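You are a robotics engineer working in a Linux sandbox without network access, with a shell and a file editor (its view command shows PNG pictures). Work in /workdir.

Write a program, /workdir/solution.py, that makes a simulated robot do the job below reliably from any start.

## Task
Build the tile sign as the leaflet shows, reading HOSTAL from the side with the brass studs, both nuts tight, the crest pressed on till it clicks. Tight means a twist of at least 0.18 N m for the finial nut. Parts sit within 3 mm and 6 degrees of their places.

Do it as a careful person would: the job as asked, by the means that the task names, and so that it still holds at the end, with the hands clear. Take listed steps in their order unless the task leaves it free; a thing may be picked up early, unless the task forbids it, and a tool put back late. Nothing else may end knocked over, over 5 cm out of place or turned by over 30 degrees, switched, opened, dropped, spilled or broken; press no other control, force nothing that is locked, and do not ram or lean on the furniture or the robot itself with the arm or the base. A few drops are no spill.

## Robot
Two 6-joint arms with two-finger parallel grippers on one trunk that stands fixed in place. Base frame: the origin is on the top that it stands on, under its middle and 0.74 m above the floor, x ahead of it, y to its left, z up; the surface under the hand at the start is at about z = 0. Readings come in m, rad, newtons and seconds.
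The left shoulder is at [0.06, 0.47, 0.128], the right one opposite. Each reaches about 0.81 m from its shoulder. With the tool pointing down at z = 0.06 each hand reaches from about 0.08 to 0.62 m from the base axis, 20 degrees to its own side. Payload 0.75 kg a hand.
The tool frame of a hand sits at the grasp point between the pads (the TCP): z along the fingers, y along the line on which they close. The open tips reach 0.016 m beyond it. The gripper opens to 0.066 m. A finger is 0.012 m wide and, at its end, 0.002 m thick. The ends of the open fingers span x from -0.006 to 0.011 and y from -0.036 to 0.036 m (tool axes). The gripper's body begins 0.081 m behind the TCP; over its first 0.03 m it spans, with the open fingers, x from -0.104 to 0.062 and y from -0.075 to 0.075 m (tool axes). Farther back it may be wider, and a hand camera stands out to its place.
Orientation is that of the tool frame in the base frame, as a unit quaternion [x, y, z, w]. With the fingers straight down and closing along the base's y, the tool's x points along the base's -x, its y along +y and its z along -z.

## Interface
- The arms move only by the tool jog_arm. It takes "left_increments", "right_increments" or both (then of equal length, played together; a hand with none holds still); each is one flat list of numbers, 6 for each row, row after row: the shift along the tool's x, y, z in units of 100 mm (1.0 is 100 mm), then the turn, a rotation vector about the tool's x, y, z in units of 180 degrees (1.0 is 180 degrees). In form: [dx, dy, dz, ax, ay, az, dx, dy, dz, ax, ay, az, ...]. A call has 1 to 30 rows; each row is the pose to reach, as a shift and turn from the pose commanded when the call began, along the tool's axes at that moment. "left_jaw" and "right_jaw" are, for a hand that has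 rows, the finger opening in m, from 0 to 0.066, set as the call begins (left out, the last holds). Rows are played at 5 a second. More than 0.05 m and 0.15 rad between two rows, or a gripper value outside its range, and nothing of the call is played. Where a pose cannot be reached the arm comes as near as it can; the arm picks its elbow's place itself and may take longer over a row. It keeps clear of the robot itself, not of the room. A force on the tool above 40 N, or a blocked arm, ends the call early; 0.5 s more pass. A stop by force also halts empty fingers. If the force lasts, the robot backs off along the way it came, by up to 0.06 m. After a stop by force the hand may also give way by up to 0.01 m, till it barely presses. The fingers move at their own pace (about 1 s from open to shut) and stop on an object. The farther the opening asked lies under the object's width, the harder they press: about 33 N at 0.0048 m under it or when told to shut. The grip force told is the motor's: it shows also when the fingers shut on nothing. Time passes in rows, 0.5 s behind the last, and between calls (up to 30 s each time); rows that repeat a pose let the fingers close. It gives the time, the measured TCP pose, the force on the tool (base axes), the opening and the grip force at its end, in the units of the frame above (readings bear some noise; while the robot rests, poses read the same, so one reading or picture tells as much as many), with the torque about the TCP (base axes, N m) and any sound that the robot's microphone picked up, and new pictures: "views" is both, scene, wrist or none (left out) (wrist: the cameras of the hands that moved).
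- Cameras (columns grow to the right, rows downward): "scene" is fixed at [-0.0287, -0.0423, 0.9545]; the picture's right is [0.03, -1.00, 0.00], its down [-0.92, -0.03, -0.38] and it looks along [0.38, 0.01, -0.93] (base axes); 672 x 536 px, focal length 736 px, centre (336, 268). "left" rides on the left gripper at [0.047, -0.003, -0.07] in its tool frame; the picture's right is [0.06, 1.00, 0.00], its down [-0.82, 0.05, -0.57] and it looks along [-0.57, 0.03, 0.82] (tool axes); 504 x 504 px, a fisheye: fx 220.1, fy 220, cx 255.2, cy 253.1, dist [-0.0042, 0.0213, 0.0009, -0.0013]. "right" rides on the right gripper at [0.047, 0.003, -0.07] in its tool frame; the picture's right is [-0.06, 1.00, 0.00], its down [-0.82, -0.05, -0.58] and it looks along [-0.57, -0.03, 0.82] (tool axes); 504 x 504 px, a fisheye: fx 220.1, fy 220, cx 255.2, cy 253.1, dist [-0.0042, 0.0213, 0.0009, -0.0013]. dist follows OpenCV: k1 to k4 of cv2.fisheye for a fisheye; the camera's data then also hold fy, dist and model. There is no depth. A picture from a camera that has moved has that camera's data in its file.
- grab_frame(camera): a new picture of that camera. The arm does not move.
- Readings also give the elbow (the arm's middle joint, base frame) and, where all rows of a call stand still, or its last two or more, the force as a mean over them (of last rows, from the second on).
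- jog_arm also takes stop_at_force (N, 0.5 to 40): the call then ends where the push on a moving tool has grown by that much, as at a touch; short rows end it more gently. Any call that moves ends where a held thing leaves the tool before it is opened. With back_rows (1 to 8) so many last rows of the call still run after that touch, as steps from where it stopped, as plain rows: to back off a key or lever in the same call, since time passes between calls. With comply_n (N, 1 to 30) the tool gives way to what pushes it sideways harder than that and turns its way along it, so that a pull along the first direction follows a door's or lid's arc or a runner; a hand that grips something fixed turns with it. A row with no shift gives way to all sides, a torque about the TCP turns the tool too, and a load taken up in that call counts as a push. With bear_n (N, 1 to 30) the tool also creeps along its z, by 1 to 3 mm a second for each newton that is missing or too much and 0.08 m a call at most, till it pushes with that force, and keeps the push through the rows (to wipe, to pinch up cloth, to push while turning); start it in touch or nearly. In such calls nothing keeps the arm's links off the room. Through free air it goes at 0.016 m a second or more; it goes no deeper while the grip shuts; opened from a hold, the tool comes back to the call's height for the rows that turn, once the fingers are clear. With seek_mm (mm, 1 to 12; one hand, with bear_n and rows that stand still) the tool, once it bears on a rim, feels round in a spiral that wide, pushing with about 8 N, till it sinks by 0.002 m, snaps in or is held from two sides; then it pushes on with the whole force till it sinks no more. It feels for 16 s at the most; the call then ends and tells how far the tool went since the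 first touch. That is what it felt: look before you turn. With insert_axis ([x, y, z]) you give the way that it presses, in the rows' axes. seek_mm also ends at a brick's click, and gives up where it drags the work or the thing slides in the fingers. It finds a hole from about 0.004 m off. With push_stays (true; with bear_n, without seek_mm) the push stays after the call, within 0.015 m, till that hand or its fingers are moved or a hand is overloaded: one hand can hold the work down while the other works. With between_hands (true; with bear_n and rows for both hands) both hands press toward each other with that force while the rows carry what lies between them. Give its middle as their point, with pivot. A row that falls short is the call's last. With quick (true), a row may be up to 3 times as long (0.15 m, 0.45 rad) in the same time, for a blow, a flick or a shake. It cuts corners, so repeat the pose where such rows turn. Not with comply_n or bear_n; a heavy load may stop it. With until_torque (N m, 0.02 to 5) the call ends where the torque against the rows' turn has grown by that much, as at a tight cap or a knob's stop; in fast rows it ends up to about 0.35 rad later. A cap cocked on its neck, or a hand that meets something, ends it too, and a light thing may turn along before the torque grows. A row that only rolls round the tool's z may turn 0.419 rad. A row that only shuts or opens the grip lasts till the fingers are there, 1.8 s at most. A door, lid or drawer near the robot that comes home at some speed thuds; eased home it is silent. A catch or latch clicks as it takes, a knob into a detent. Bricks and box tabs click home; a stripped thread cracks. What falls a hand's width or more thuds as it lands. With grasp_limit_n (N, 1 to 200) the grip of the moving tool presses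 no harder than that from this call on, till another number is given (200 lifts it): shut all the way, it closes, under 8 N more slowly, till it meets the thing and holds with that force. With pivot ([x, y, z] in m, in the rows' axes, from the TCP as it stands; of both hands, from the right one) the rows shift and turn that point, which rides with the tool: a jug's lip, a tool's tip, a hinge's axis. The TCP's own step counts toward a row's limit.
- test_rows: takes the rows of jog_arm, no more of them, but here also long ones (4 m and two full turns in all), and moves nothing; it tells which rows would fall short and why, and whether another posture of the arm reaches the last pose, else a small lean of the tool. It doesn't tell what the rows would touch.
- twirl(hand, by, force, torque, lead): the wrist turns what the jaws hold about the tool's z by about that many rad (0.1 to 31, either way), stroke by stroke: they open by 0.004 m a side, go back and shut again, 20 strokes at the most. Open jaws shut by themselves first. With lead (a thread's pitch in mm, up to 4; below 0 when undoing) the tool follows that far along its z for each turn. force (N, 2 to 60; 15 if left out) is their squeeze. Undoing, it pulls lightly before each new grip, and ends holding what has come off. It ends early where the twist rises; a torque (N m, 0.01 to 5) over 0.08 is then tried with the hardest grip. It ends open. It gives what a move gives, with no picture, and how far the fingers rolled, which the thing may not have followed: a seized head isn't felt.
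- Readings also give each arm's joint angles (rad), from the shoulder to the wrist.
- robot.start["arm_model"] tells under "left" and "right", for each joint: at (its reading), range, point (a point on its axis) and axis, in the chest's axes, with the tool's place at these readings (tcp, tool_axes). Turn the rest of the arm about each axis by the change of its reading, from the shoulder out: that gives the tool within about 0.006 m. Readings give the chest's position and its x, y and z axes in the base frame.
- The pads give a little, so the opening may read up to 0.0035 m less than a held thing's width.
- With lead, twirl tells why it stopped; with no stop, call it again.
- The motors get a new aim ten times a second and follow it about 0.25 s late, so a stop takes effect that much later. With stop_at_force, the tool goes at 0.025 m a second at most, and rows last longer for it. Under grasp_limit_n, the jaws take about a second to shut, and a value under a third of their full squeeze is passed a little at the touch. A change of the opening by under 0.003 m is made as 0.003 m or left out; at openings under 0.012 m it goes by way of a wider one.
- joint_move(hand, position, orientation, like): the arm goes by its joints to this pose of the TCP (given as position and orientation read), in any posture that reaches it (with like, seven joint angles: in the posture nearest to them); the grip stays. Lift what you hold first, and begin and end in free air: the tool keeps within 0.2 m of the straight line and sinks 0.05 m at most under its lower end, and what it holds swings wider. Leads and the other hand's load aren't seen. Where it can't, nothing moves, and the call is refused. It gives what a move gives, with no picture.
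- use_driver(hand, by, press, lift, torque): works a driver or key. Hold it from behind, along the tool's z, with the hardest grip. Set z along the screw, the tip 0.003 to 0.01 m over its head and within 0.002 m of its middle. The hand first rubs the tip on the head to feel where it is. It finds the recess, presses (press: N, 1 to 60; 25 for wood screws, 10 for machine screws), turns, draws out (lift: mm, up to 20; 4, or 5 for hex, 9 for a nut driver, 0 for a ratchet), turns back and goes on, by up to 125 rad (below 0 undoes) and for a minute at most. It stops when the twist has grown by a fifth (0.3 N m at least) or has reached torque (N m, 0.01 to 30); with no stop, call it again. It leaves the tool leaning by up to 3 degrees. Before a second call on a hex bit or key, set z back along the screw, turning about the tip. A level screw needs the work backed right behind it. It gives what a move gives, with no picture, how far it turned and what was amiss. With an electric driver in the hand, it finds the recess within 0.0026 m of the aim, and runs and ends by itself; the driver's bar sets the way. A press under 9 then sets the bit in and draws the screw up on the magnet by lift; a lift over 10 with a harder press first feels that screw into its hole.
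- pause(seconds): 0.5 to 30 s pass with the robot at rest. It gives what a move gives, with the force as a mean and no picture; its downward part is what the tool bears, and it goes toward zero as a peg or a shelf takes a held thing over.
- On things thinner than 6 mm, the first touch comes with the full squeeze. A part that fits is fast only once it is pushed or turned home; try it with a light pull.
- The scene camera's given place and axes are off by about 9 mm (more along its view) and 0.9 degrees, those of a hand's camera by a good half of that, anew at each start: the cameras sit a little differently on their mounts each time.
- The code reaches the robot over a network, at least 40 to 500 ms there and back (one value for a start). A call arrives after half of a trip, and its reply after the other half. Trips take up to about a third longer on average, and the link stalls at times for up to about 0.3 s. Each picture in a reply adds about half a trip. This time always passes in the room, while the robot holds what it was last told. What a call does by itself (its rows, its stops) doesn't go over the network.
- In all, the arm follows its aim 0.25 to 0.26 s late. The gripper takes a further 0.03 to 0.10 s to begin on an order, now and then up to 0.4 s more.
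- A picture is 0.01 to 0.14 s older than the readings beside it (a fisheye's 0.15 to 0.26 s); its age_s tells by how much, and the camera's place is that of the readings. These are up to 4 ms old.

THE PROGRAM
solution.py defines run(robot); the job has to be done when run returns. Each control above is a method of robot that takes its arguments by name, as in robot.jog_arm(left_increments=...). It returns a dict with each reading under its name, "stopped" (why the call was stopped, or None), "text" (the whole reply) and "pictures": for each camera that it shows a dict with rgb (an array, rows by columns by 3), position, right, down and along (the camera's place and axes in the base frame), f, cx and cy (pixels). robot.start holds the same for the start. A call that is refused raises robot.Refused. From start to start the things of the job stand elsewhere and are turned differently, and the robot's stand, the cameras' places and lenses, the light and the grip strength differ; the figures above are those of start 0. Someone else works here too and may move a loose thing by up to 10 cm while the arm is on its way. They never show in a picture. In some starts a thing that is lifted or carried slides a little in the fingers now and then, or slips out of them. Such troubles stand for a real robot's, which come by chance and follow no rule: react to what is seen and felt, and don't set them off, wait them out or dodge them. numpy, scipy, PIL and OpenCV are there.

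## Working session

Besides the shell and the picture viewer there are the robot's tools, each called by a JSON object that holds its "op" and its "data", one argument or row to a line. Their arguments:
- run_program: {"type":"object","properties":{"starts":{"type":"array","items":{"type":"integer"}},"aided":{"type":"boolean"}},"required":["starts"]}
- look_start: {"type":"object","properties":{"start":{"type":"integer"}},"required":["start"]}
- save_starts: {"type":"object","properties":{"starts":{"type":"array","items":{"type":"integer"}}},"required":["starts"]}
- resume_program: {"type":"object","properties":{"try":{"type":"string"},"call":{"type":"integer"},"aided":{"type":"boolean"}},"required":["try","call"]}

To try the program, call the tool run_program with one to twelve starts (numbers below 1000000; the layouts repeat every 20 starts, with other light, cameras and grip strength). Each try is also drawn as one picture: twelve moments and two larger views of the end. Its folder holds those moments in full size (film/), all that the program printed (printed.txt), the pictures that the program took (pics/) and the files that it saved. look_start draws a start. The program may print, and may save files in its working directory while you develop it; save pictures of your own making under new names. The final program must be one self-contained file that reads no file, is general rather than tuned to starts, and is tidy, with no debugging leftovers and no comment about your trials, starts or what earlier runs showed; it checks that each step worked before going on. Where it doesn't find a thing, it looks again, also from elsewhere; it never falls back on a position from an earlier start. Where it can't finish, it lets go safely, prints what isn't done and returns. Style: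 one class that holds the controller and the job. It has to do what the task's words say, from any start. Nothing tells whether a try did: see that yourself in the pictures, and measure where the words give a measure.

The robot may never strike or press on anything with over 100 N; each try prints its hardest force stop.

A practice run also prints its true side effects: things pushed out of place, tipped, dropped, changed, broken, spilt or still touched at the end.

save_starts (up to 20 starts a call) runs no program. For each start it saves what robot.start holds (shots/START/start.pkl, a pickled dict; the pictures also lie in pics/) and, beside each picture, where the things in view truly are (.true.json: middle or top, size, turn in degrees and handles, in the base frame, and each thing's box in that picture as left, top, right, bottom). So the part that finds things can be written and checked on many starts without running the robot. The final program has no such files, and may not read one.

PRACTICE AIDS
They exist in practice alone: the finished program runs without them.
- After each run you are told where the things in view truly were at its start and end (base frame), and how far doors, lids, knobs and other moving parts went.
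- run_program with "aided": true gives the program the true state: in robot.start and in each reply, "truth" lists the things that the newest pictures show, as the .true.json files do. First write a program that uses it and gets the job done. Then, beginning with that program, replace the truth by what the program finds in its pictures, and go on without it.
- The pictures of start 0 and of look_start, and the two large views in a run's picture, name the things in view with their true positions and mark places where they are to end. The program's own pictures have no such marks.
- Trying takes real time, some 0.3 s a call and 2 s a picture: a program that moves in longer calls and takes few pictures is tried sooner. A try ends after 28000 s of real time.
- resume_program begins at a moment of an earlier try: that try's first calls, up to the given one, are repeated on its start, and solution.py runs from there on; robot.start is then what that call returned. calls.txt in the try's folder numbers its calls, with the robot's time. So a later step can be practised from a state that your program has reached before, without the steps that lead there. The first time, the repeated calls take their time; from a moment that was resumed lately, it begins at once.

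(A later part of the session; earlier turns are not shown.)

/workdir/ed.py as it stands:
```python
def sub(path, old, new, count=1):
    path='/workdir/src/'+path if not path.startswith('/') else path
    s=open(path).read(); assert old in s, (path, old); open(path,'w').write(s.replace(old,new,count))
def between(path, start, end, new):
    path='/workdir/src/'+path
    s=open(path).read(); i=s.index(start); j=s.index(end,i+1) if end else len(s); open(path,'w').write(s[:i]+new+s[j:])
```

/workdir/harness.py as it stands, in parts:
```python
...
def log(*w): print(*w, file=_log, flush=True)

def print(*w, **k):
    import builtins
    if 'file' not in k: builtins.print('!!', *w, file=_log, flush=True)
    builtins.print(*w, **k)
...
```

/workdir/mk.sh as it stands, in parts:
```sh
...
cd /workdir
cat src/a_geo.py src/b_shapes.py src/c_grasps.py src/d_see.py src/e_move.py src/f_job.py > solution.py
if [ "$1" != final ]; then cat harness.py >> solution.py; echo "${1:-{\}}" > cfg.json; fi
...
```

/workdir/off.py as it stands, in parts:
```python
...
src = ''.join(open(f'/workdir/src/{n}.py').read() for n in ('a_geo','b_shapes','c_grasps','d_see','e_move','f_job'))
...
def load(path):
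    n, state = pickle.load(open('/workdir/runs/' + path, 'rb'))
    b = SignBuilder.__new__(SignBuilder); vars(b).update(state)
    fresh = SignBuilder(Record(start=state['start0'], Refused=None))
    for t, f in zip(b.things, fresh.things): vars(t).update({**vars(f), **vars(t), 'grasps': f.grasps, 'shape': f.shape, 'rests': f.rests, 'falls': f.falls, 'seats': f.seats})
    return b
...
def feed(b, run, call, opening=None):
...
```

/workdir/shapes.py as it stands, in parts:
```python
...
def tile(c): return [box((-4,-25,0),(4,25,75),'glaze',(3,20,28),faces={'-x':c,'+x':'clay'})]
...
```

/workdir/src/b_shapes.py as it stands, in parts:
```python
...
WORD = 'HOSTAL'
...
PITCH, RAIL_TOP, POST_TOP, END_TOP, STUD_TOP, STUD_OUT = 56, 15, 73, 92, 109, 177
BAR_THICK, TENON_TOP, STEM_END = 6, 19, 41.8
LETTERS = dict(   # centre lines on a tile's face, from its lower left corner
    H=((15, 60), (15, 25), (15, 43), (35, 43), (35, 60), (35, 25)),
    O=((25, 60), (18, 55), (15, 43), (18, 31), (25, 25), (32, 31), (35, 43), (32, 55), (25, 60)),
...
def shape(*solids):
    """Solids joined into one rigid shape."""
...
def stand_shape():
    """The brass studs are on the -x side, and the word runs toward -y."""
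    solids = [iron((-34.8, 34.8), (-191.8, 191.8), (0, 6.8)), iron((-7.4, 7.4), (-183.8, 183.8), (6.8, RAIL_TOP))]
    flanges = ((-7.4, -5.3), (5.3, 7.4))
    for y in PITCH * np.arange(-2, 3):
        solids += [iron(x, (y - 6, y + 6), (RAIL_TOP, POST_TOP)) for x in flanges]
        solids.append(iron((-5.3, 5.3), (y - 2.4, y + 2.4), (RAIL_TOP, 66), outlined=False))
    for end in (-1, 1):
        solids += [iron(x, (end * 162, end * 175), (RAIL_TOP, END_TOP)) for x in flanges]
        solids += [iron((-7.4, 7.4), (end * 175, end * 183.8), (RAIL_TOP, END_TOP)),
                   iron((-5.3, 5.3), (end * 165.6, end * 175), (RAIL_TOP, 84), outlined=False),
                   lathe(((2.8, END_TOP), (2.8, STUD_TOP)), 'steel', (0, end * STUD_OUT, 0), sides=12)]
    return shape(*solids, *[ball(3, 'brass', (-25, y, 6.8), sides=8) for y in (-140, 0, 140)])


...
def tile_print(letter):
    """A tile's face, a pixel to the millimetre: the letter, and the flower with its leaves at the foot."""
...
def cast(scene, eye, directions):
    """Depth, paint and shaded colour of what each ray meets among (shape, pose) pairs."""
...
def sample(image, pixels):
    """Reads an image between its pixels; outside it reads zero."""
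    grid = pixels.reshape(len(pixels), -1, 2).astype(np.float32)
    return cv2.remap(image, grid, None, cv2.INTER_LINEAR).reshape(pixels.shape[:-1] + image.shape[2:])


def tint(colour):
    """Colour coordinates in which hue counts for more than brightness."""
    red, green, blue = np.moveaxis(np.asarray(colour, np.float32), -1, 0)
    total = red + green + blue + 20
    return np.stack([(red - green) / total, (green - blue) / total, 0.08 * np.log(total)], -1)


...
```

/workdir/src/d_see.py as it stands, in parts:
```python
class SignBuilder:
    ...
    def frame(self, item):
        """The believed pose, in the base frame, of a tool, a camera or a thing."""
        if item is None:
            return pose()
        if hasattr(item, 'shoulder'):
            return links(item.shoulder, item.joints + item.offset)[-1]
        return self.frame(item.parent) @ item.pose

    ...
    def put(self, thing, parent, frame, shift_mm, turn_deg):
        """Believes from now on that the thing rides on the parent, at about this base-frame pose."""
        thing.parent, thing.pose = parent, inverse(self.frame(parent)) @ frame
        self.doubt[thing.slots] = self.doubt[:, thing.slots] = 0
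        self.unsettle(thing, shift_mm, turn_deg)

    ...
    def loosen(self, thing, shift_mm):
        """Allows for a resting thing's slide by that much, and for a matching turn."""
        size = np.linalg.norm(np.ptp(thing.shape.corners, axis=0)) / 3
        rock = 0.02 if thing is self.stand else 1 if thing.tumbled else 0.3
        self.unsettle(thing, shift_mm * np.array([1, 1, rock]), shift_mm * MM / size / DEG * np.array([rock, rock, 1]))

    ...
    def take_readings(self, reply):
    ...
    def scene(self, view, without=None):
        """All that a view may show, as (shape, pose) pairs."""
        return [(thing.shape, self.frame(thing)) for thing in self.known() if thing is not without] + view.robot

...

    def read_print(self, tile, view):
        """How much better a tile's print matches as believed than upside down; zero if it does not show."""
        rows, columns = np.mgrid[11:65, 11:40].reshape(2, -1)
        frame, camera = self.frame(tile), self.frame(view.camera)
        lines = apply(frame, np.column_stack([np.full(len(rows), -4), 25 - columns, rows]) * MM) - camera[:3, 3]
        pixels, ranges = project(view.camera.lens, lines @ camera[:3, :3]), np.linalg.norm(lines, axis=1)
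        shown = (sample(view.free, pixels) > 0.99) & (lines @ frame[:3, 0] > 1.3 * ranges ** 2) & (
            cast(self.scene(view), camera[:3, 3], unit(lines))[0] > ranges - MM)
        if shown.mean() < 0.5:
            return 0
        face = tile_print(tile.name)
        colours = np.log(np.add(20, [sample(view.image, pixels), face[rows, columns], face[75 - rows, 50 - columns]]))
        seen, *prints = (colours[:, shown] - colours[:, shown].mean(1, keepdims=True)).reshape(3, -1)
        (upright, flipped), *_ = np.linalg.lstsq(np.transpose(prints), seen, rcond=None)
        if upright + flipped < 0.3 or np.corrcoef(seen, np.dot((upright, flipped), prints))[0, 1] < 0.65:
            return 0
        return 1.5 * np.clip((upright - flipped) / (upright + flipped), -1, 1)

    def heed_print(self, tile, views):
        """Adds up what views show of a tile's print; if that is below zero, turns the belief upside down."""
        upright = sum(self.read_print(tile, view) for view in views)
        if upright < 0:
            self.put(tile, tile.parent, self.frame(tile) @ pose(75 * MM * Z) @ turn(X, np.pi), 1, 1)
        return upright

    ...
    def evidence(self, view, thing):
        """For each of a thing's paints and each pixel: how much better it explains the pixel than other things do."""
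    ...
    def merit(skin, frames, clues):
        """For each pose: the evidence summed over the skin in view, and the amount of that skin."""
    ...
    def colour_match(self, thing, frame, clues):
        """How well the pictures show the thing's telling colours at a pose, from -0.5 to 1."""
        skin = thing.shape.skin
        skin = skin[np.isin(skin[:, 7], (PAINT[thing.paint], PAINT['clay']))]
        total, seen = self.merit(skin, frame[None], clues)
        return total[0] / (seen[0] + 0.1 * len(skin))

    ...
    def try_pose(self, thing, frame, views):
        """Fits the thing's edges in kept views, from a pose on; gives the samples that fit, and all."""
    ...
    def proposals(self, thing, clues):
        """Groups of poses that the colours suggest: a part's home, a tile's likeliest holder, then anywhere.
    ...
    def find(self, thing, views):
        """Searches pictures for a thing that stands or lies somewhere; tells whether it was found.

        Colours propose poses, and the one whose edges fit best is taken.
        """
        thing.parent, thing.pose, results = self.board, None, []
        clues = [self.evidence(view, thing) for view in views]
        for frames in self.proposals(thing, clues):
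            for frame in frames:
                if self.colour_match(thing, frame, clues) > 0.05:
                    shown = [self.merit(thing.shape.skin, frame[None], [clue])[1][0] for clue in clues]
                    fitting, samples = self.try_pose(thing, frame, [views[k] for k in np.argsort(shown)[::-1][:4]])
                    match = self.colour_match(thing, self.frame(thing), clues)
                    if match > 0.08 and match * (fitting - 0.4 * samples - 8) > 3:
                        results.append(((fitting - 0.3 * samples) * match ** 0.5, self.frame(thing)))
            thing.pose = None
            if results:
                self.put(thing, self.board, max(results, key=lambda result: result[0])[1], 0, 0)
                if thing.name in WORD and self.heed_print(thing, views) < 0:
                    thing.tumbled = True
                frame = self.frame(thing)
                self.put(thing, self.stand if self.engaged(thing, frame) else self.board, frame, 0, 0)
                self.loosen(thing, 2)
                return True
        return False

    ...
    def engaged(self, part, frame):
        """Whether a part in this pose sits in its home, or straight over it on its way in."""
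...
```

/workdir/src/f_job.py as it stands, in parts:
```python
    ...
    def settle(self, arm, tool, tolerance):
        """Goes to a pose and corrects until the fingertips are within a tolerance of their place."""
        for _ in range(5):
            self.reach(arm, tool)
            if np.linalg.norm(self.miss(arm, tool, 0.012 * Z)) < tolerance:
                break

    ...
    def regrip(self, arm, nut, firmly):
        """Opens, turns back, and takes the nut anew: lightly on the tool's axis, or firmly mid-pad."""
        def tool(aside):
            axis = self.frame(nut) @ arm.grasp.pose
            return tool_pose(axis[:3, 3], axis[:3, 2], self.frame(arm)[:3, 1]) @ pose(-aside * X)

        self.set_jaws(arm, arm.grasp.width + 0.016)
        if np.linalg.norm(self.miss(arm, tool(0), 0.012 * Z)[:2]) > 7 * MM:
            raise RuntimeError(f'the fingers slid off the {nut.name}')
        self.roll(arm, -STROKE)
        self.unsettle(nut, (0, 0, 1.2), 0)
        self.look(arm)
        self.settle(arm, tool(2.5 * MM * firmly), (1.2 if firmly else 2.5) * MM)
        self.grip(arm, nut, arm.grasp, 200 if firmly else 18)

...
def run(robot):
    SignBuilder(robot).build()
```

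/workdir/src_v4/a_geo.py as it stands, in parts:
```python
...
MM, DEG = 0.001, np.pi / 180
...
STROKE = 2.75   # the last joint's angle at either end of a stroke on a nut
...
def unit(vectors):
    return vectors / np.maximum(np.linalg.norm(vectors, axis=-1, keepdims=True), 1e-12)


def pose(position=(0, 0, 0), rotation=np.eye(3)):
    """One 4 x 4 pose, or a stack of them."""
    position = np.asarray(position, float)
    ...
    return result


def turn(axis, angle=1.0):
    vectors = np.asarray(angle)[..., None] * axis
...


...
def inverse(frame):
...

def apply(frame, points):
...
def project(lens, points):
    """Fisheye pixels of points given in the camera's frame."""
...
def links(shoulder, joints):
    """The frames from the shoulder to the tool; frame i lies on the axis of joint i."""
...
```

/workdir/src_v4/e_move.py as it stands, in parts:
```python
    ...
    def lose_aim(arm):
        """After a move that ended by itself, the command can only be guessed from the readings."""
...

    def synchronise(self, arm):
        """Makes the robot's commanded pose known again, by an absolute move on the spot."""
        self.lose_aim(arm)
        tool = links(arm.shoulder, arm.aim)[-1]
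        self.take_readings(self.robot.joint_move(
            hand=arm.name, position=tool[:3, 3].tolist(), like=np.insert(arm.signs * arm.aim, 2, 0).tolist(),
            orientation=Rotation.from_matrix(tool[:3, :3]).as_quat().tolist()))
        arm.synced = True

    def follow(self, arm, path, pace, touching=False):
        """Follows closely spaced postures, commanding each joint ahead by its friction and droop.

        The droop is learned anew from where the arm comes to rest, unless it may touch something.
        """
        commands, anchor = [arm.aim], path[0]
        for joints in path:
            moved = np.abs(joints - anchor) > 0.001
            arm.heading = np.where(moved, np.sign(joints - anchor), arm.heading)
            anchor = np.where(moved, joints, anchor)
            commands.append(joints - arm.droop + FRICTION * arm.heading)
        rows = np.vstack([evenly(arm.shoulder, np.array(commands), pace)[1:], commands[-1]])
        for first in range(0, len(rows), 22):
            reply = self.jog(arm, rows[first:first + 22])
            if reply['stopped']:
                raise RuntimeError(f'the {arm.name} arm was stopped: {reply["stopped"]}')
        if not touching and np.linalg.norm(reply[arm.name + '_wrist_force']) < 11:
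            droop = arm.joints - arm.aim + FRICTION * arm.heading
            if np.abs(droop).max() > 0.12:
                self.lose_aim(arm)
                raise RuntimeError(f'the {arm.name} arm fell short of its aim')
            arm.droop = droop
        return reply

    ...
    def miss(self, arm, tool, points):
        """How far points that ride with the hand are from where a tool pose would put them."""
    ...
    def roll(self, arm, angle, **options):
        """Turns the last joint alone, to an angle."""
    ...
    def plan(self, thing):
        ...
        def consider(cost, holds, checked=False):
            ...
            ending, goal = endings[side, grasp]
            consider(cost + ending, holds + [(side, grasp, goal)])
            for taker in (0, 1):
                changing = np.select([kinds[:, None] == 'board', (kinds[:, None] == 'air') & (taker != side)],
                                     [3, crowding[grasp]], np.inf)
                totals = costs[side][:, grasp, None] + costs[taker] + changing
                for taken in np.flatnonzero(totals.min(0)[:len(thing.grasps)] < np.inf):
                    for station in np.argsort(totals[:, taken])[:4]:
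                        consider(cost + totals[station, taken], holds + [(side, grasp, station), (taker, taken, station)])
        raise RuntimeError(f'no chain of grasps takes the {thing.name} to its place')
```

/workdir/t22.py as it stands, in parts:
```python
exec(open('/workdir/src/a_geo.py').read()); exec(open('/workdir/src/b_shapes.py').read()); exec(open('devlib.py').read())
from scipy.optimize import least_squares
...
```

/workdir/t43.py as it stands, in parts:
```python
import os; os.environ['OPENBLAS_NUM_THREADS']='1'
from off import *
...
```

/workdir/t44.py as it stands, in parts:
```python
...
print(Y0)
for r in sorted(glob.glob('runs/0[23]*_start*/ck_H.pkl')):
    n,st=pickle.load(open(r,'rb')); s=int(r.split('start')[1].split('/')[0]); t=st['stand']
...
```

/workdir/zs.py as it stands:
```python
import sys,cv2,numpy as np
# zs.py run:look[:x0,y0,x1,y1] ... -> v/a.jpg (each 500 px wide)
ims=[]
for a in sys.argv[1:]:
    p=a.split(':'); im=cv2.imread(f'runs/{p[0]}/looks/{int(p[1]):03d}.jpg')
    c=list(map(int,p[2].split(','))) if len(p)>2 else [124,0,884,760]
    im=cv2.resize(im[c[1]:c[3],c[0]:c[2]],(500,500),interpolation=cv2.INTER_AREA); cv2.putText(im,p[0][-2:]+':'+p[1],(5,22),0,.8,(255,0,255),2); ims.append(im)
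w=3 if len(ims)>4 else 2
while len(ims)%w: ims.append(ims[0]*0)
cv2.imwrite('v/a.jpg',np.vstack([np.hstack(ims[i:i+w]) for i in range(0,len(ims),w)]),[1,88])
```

```bash
cd /workdir; cat > /tmp/e.py <<'EOF'
from ed import *
between('d_see.py', "    def read_print(", "        seen, *prints", '''    def colours_at(self, thing, points_mm, view):
        """The colours that a view shows at points of a thing, and which of the points are in sight."""
        camera = self.frame(view.camera)
        lines = apply(self.frame(thing), points_mm * MM) - camera[:3, 3]
        pixels = project(view.camera.lens, lines @ camera[:3, :3])
        unhidden = cast(self.scene(view), camera[:3, 3], unit(lines))[0] > np.linalg.norm(lines, axis=1) - 5 * MM
        return sample(view.image, pixels), unhidden & (sample(view.free, pixels) > 0.99)

    def heed_studs(self, views):
        """Turns the belief about the stand round if the brass studs show on its back; tells whether that is clear.

        Each place in sight where a stud could be has a vote.
        """
        spots = np.array([(x + dx, y + dy, 8.5) for x in (-BRASS_OUT, BRASS_OUT) for y in BRASS_ROW
                          for dx, dy in itertools.product((-1.5, 0, 1.5), repeat=2)])
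        votes = 0
        for view in views:
            colours, shown = self.colours_at(self.stand, spots, view)
            brassy = tint(colours)[:, :2].sum(1).reshape(2, 3, -1).max(2)
            front, back = (np.clip((brassy - 0.09) / 0.04, -1, 1) * shown.reshape(2, 3, -1).all(2)).sum(1)
            votes += front - back
        if votes < 0:
            self.put(self.stand, self.board, self.frame(self.stand) @ turn(Z, np.pi), 0, 0)
        return abs(votes) > 4

    def read_print(self, tile, view):
        """How much better a tile's print matches as believed than upside down; zero if it does not show."""
        rows, columns = np.mgrid[11:65, 11:40].reshape(2, -1)
        found, shown = self.colours_at(tile, np.column_stack([np.full(len(rows), -4), 25 - columns, rows]), view)
        line = (inverse(self.frame(tile)) @ self.frame(view.camera))[:3, 3] - 38 * MM * Z
        if shown.mean() < 0.5 or -line[0] < 1.3 * line @ line:
            return 0
        face = tile_print(tile.name)
        colours = np.log(np.add(20, [found, face[rows, columns], face[75 - rows, 50 - columns]]))
''')
sub('d_see.py', """                    thing.tumbled = True
""", """                    thing.tumbled = True
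                if thing is self.stand and not self.heed_studs(views):
                    thing.pose = None
                    continue
""")
sub('b_shapes.py', "BAR_THICK, TENON_TOP, STEM_END = 6, 19, 41.8\n", "BAR_THICK, TENON_TOP, STEM_END = 6, 19, 41.8\nBRASS_OUT, BRASS_ROW = 25, (-140, 0, 140)\n")
sub('b_shapes.py', "(-25, y, 6.8), sides=8) for y in (-140, 0, 140)])", "(-BRASS_OUT, y, 6.8), sides=8) for y in BRASS_ROW])")
EOF
PYTHONPATH=. python /tmp/e.py; sed -n '/def find(self/,/def nearest_home/p' src/d_see.py
```

```text
    def find(self, thing, views):
        """Searches pictures for a thing that stands or lies somewhere; tells whether it was found.

        Colours propose poses, and the one whose edges fit best is taken.
        """
        thing.parent, thing.pose, results = self.board, None, []
        clues = [self.evidence(view, thing) for view in views]
        for frames in self.proposals(thing, clues):
            for frame in frames:
                if self.colour_match(thing, frame, clues) > 0.05:
                    shown = [self.merit(thing.shape.skin, frame[None], [clue])[1][0] for clue in clues]
                    fitting, samples = self.try_pose(thing, frame, [views[k] for k in np.argsort(shown)[::-1][:4]])
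                    match = self.colour_match(thing, self.frame(thing), clues)
                    if match > 0.08 and match * (fitting - 0.4 * samples - 8) > 3:
                        results.append(((fitting - 0.3 * samples) * match ** 0.5, self.frame(thing)))
            thing.pose = None
            if results:
                self.put(thing, self.board, max(results, key=lambda result: result[0])[1], 0, 0)
                if thing.name in WORD and self.heed_print(thing, views) < 0:
                    thing.tumbled = True
                if thing is self.stand and not self.heed_studs(views):
                    thing.pose = None
                    continue
                frame = self.frame(thing)
                self.put(thing, self.stand if self.engaged(thing, frame) else self.board, frame, 0, 0)
                self.loosen(thing, 2)
                return True
        return False

    def nearest_home(self, part, frame):
```

```bash
cd /workdir; cat > /tmp/e.py <<'EOF'
from ed import *
between('d_see.py', "    def find(self", "    def nearest_home", '''    def likeliest(self, thing, views):
        """Of the poses that the colours propose, the one whose edges fit best; None if none fits well."""
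        thing.parent, thing.pose, results = self.board, None, []
        clues = [self.evidence(view, thing) for view in views]
        for frames in self.proposals(thing, clues):
            for frame in frames:
                if self.colour_match(thing, frame, clues) > 0.05:
                    shown = [self.merit(thing.shape.skin, frame[None], [clue])[1][0] for clue in clues]
                    fitting, samples = self.try_pose(thing, frame, [views[k] for k in np.argsort(shown)[::-1][:4]])
                    match = self.colour_match(thing, self.frame(thing), clues)
                    if match > 0.08 and match * (fitting - 0.4 * samples - 8) > 3:
                        results.append(((fitting - 0.3 * samples) * match ** 0.5, self.frame(thing)))
            thing.pose = None
            if results:
                return max(results, key=lambda result: result[0])[1]
        return None

    def find(self, thing, views):
        """Searches pictures for a thing that stands or lies somewhere; tells whether it was found."""
        frame = self.likeliest(thing, views)
        if frame is None:
            return False
        self.put(thing, self.board, frame, 0, 0)
        if thing is self.stand and not self.heed_studs(views):
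            thing.pose = None
            return False
        if thing.name in WORD and self.heed_print(thing, views) < 0:
            thing.tumbled = True
        frame = self.frame(thing)
        self.put(thing, self.stand if self.engaged(thing, frame) else self.board, frame, 0, 0)
        self.loosen(thing, 2)
        return True

''')
EOF
PYTHONPATH=. python /tmp/e.py; ls runs/039_start131; cat > t45.py <<'EOF'
import os; os.environ['OPENBLAS_NUM_THREADS']='1'
from off import *
from multiprocessing import Pool
cv2.setNumThreads(1)
exec(src[src.index('    def heed_studs'):src.index('    def read_print')].replace('\n    ','\n')[4:].replace('return abs(votes) > 4','return votes'))
def one(run):
    b=load(run+'/ck_H.pkl'); s=int(run.split('start')[1])
    V=[feed(b,run,k,.066) for k in range(5,15)]
    P=[np.round(sum(b.read_print(t,v) for v in V),1) for t in b.tiles]
    v=heed_studs(b,V)
    return f'{run[4:]} {v:.0f} {"ok" if (b.frame(b.stand)[0,0]<0)==(s%20==6) else "WRONG"} {np.array(P)}'
runs=[r[5:-9] for r in sorted(glob.glob('runs/03[09]_start*/ck_H.pkl')+glob.glob('runs/029_start56/ck_H.pkl')+glob.glob('runs/025_start31/ck_H.pkl'))]
with Pool(2) as p: print('\n'.join(p.map(one,runs)))
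EOF
python t45.py
```

```text
calls.txt
ck_A.pkl
ck_H.pkl
ck_L.pkl
ck_O.pkl
ck_S.pkl
ck_T.pkl
ck_bar.pkl
ck_crest.pkl
ck_first_nut.pkl
ck_second_nut.pkl
film
film.png
log.txt
looks
pics
printed.txt
solution.py
start31 -25 ok [4.1 4.1 3.  1.9 4.5 4.5]
start56 -26 ok [2.8 5.4 4.5 2.  4.4 3. ]
start50 25 ok [2.7 4.  3.  2.1 4.5 4.5]
start56 25 ok [2.7 5.5 4.5 2.  4.5 3. ]
start57 27 ok [2.7 4.1 3.  1.1 4.5 0. ]
start59 24 ok [4.3 4.1 3.  2.9 3.  1.5]
start62 23 ok [2.6 3.8 3.  2.2 4.5 0. ]
start65 25 ok [2.8 4.1 3.  2.  3.  3. ]
start67 28 ok [4.1 4.2 3.  2.1 4.5 3. ]
start78 23 ok [2.8 4.3 3.  2.4 4.5 3. ]
start102 22 ok [2.7 2.7 4.5 1.1 4.5 3. ]
start103 27 ok [4.1 4.1 3.  3.2 4.5 3. ]
start104 24 ok [3.9 2.7 3.  3.3 6.  3. ]
start105 22 ok [2.9 4.1 3.  2.  2.9 4.5]
start122 25 ok [2.8 0.  4.5 2.1 4.5 1.5]
start131 -26 ok [4.1 5.5 3.  1.9 4.5 3. ]
start141 18 ok [4.3 4.2 3.  2.5 6.  3. ]
start161 21 ok [2.9 4.1 3.  3.2 5.9 3. ]
start164 14 ok [7.2 4.1 1.5 3.3 4.5 1.5]
start166 -27 ok [2.7 3.9 4.5 1.1 4.5 3. ]
start175 28 ok [4.  5.5 4.5 1.9 4.5 3. ]
start190 22 ok [2.8 4.2 3.  2.  3.  4.5]
```

```bash
cd /workdir; for s in 105 131 164; do echo == $s; grep -B9 -A3 "slid off" runs/039_start$s/log.txt | grep -v "^--" | sed 's/  */ /g' | cut -c1-140 | head -28; done
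```

```text
== 105
 #526 roll r -2.46 -> -2.499 T0.33
 #527 roll r -2.42 -> -2.452 T0.3
 #528 roll r -2.38 -> -2.411 T0.27
 #529 roll r -2.34 -> -2.372 T0.24
 #530 roll r -2.30 -> -2.330 T0.23
 #531 roll r -2.26 -> -2.288 T0.19
 #532 roll r -2.22 -> -2.245 T0.12
 #533 roll r -2.18 -> -2.205 T0.17
 #534 jaws r 42.0 -> 41.9 0.0N
!! second nut: the fingers slid off the second nut
 #537 jaws r 59.9 -> 59.8 0.0N
 #538 reach r by[ 0.9 0.3 55. ] err[ 0.2 -4. -2.1][-0.7 0.3 -0.9] F[-0.5 0.3 -1.5]
 #539 jaws l 66.0 -> 65.9 0.1N
== 131
 #580 roll r -2.41 -> -2.474 T0.23
 #581 roll r -2.37 -> -2.427 T0.17
 #582 roll r -2.33 -> -2.393 T0.22
 #583 roll r -2.29 -> -2.351 T0.14
 #584 roll r -2.25 -> -2.308 T0.13
 #585 roll r -2.21 -> -2.269 T0.18
 #586 roll r -2.17 -> -2.230 T0.21
 #587 roll r -2.13 -> -2.196 T0.26
 #588 jaws r 42.0 -> 41.8 0.1N
!! second nut: the fingers slid off the second nut
 #591 jaws r 59.8 -> 59.8 0.1N
 #592 reach r by[ 0.4 0.6 55. ] err[-4.8 -4.6 1.2][-0.8 0.7 -3.1] F[ 1. -0.1 -2.6]
 #593 jaws l 66.0 -> 66.0 0.0N
 #616 roll r -2.45 -> -2.482 T0.16
 #617 roll r -2.41 -> -2.434 T0.22
 #618 roll r -2.37 -> -2.397 T0.23
 #619 roll r -2.33 -> -2.363 T0.26
 #620 roll r -2.29 -> -2.322 T0.28
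 #621 roll r -2.25 -> -2.281 T0.31
 #622 roll r -2.21 -> -2.237 T0.35
 #623 roll r -2.17 -> -2.202 T0.25
 #624 jaws r 42.0 -> 41.8 0.1N
!! second nut: the fingers slid off the second nut
 #627 jaws r 59.8 -> 59.8 0.1N
 #628 reach r by[ 0.2 0.1 55. ] err[-2.1 -1.3 0.7][-0.1 0.1 -0.6] F[-0.1 -0.3 -2. ]
 #629 jaws l 66.0 -> 66.0 0.1N
== 164
 #523 look127 l stand:87/105 second nut@[ -0. 177. 104.5][0. 0. 0.]
 #524 reach l by[33.8 27.7 9.7] err[-30.9 -22.8 -3.9][-1.1 1.3 -3.9] F[ -1.5 -14.4 -1.5]
 #525 reach l by[30.9 22.8 3.9] err[-28.6 -20.7 1. ][-1.2 1. -3.4] F[-4.5 -7. -3.4]
 #526 reach l by[28.6 20.7 -1. ] err[ 7. 8.3 -2.2][0.5 0.1 1.3] F[-6. -1.4 3. ]
 #527 reach l by[-7. -8.3 2.2] err[ 7.2 7.7 -0.8][0.9 0.1 1. ] F[-7. 5.2 -2.9]
 #528 reach l by[-7.2 -7.7 0.8] err[7.7 3.6 0.2][-0.2 -0.8 0.7] F[ 1. -4.5 0.3]
 #529 jaws l 0.0 -> 25.0 17.1N
 #530 roll l 2.75 -> 2.733 T0.09
 #531 jaws l 42.0 -> 42.0 0.0N
!! second nut: the fingers slid off the second nut
 #533 jaws l 60.0 -> 60.0 0.2N
 #534 reach l by[-0.9 -0. 55. ] err[ 0.8 1.9 -0.4][ 0.1 -0.3 0.2] F[-3.6 4.9 -1.9]
 #536 jaws l 66.0 -> 66.0 0.0N
```

```bash
cd /workdir; grep -B22 "^!! second nut" runs/039_start164/log.txt | sed 's/  */ /g' | cut -c1-150; grep -n "^51[6-9]\|^52[0-4]" runs/039_start164/calls.txt | cut -c1-200
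```

```text
 #509 reach l by[ 1.4 -0.2 8.5] err[-1. -0.2 2. ][ 0.1 0.1 -0.3] F[-3.8 4.5 -1.7]
 #510 creep l to[ 1. -1.4 0.1] [-0.2 -0.1 -0.4] F[ 1.1 -1.2 -0.7]
 #511 creep l to[ 0.5 1.3 -2.7] [ 0.2 0. -0.3] F[ 4.2 -5.5 -0.3]
 #512 creep l to[ 0. -0.4 3.2] [ 0. 0. -0.4] F[-2.5 2.3 -1.7]
 #513 creep l to[-0.1 -0.3 3.3] [-0.1 -0.2 -0.3] F[ 2.7 -3.2 3.6]
 #514 creep l to[-0.1 0.4 2.9] [-0.1 -0.3 -0.3] F[ 2.8 -2.3 -0.5]
 #515 look125 l stand:91/85 bar:54/24 secon:73/67 second nut@[ 0.2 176.7 104.1][ 0.2 -0.1 -60.2]
 #516 look126 r stand:98/317 second nut@[ 0. 176.8 104.6][ -0. -0.5 -60.2]
 #517 reach l by[ 0.1 0.1 -5.6] err[-0.1 0.1 5.6][-0.6 -0.4 -0. ] F[ 0.3 -0.5 11.1]
 #519 travel r to[ 216.7 -363.9 251.9] q[ 35. -31. 114. -1. 97. 35.] droop[ 1.6 -0.8 10.3 -5. 4.1 0.6]
 #520 roll l 2.75 -> 2.735 T0.08
 #521 jaws l 42.0 -> 42.0 0.1N
 #522 roll l -2.75 -> -2.711 T-0.83
 #523 look127 l stand:87/105 second nut@[ -0. 177. 104.5][0. 0. 0.]
 #524 reach l by[33.8 27.7 9.7] err[-30.9 -22.8 -3.9][-1.1 1.3 -3.9] F[ -1.5 -14.4 -1.5]
 #525 reach l by[30.9 22.8 3.9] err[-28.6 -20.7 1. ][-1.2 1. -3.4] F[-4.5 -7. -3.4]
 #526 reach l by[28.6 20.7 -1. ] err[ 7. 8.3 -2.2][0.5 0.1 1.3] F[-6. -1.4 3. ]
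 #527 reach l by[-7. -8.3 2.2] err[ 7.2 7.7 -0.8][0.9 0.1 1. ] F[-7. 5.2 -2.9]
 #528 reach l by[-7.2 -7.7 0.8] err[7.7 3.6 0.2][-0.2 -0.8 0.7] F[ 1. -4.5 0.3]
 #529 jaws l 0.0 -> 25.0 17.1N
 #530 roll l 2.75 -> 2.733 T0.09
 #531 jaws l 42.0 -> 42.0 0.0N
!! second nut: the fingers slid off the second nut
516:516 1067.2 s grab_frame
517:517 1070.5 s jog_arm
518:518 1076.2 s jog_arm
519:519 1079.9 s jog_arm
520:520 1083.1 s jog_arm
521:521 1084.6 s jog_arm
522:522 1088.3 s jog_arm
523:523 1088.8 s grab_frame
524:524 1093.0 s jog_arm
```

```bash
cd /workdir; python zs.py 039_start164:125 039_start164:126 039_start164:127 039_start164:128; grep -B45 "^!! second nut" runs/039_start164/log.txt | grep "travel\|plan" | sed 's/  */ /g' | cut -c1-150; grep "plan second" runs/039_start164/log.txt
```

```text
 plan second nut l:start:3 l:goal:0
 #492 travel l to[370. 44.4 162.8] q[-54. 38. 46. 2. 98. 11.] droop[ -0.3 35.2 -26.9 1.7 24.1 -4.3]
 #496 travel r to[278.1 -47.6 132.5] q[ 77. 6. 126. -111. 36. -67.] droop[-2.2 16.4 5.6 5.5 -6.1 -4.9]
 #519 travel r to[ 216.7 -363.9 251.9] q[ 35. -31. 114. -1. 97. 35.] droop[ 1.6 -0.8 10.3 -5. 4.1 0.6]
  plan second nut l:start:37 l:board:40 l:board:35 l:goal:0
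  plan second nut l:start:41 l:board:40 l:board:35 l:goal:0
  plan second nut l:start:2 l:goal:0
  plan second nut l:start:3 l:goal:0
  plan second nut l:start:0 l:goal:0
```

View /workdir/v/a.jpg

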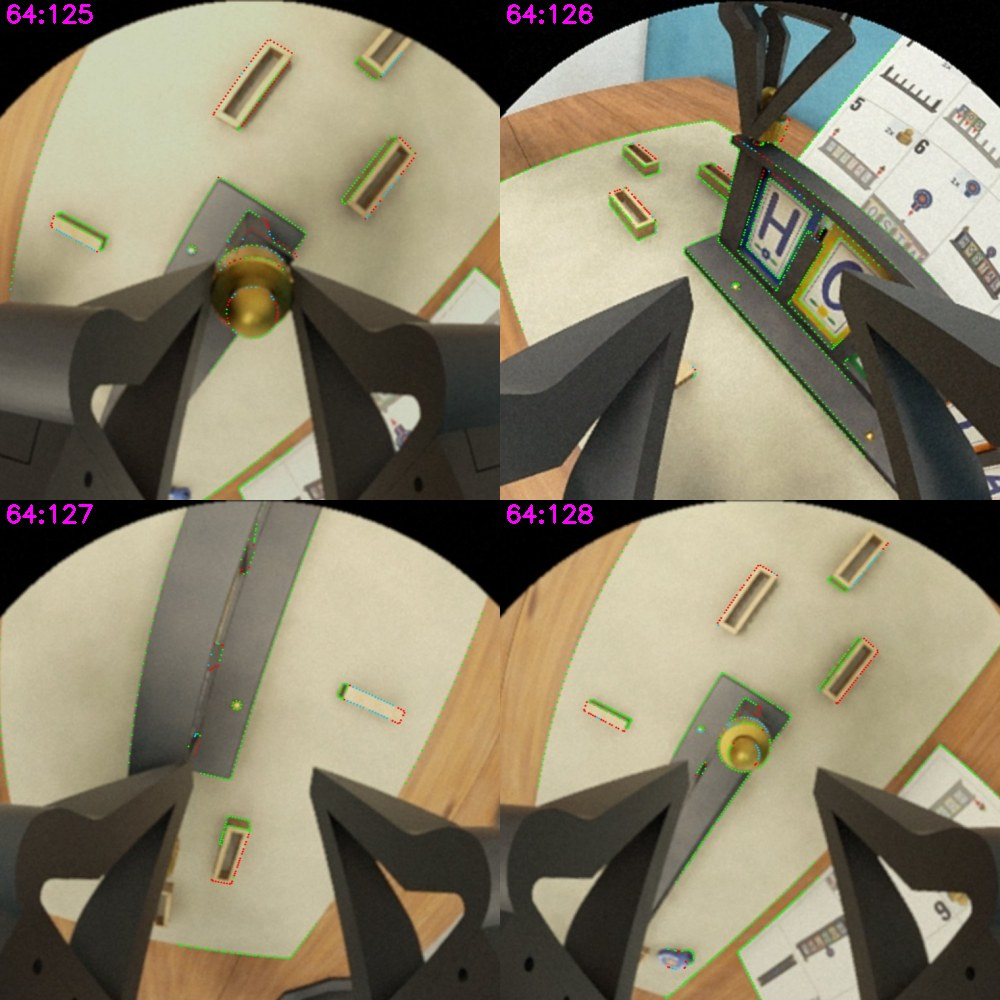

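```bash
cd /workdir; cat > /tmp/e.py <<'EOF'
from ed import *
sub('f_job.py', """        if np.linalg.norm(self.miss(arm, tool(0), 0.012 * Z)[:2]) > 7 * MM:
            raise RuntimeError(f'the fingers slid off the {nut.name}')
        self.roll(arm, -STROKE)
""", """        if np.linalg.norm(self.miss(arm, tool(0), 0.012 * Z)[:2]) > 0.016:
            raise RuntimeError(f'the fingers slid off the {nut.name}')
        self.settle(arm, pose(3 * MM * Z) @ tool(0), 3.5 * MM)
        self.roll(arm, -STROKE)
""")
sub('f_job.py', "Opens, turns back, and takes", "Opens, rises clear of the bar, turns back, and takes")
sub('f_job.py', "and takes the nut anew: lightly on the tool's axis, or firmly mid-pad.", "and grips anew: lightly on the axis, or firmly mid-pad.")
between('e_move.py', "    def synchronise(", "    def follow(", '''    def synchronise(self, arm):
        """Makes the robot's commanded pose known again, by an absolute move on the spot, where that is allowed."""
        self.lose_aim(arm)
        tool = links(arm.shoulder, arm.aim)[-1]
        with contextlib.suppress(self.robot.Refused):
            self.take_readings(self.robot.joint_move(
                hand=arm.name, position=tool[:3, 3].tolist(), like=np.insert(arm.signs * arm.aim, 2, 0).tolist(),
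                orientation=Rotation.from_matrix(tool[:3, :3]).as_quat().tolist()))
            arm.synced = True

''')
sub('e_move.py', """                        consider(cost + totals[station, taken], holds + [(side, grasp, station), (taker, taken, station)])
""", """                        change = [(side, grasp, station), (taker, taken, station)]
                        consider(cost + totals[station, taken], holds + change)
""")
EOF
PYTHONPATH=. python /tmp/e.py; awk 'length>120{print FILENAME": "FNR": "length}' src/*.py; ./mk.sh '{"save":1}'; tail -32 runs/032_start102/calls.txt | head -14; grep -c . runs/039_start122/log.txt; grep "== " runs/039_start122/log.txt
```

```text
618 1235.2 s jog_arm
619 1240.4 s jog_arm
620 1245.5 s jog_arm
621 1250.7 s jog_arm
622 1250.9 s grab_frame
623 1255.8 s jog_arm
624 1256.0 s grab_frame
625 1258.1 s jog_arm
626 1258.4 s grab_frame
627 1260.1 s jog_arm
628 1263.9 s jog_arm
629 1264.2 s grab_frame
630 1266.8 s jog_arm
631 1267.0 s grab_frame
808
== board at call 0 clock 0 real 0
== survey at call 8 clock 6.8 real 5
== H at call 91 clock 172.5 real 229
== O at call 129 clock 230.8 real 268
== S at call 169 clock 302.3 real 314
== T at call 211 clock 371.2 real 362
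== A at call 252 clock 445.2 real 414
== L at call 293 clock 516.6 real 458
== bar at call 337 clock 591.1 real 511
== first nut at call 393 clock 689.5 real 588
== second nut at call 514 clock 890.7 real 737
== crest at call 621 clock 1083.7 real 877
```

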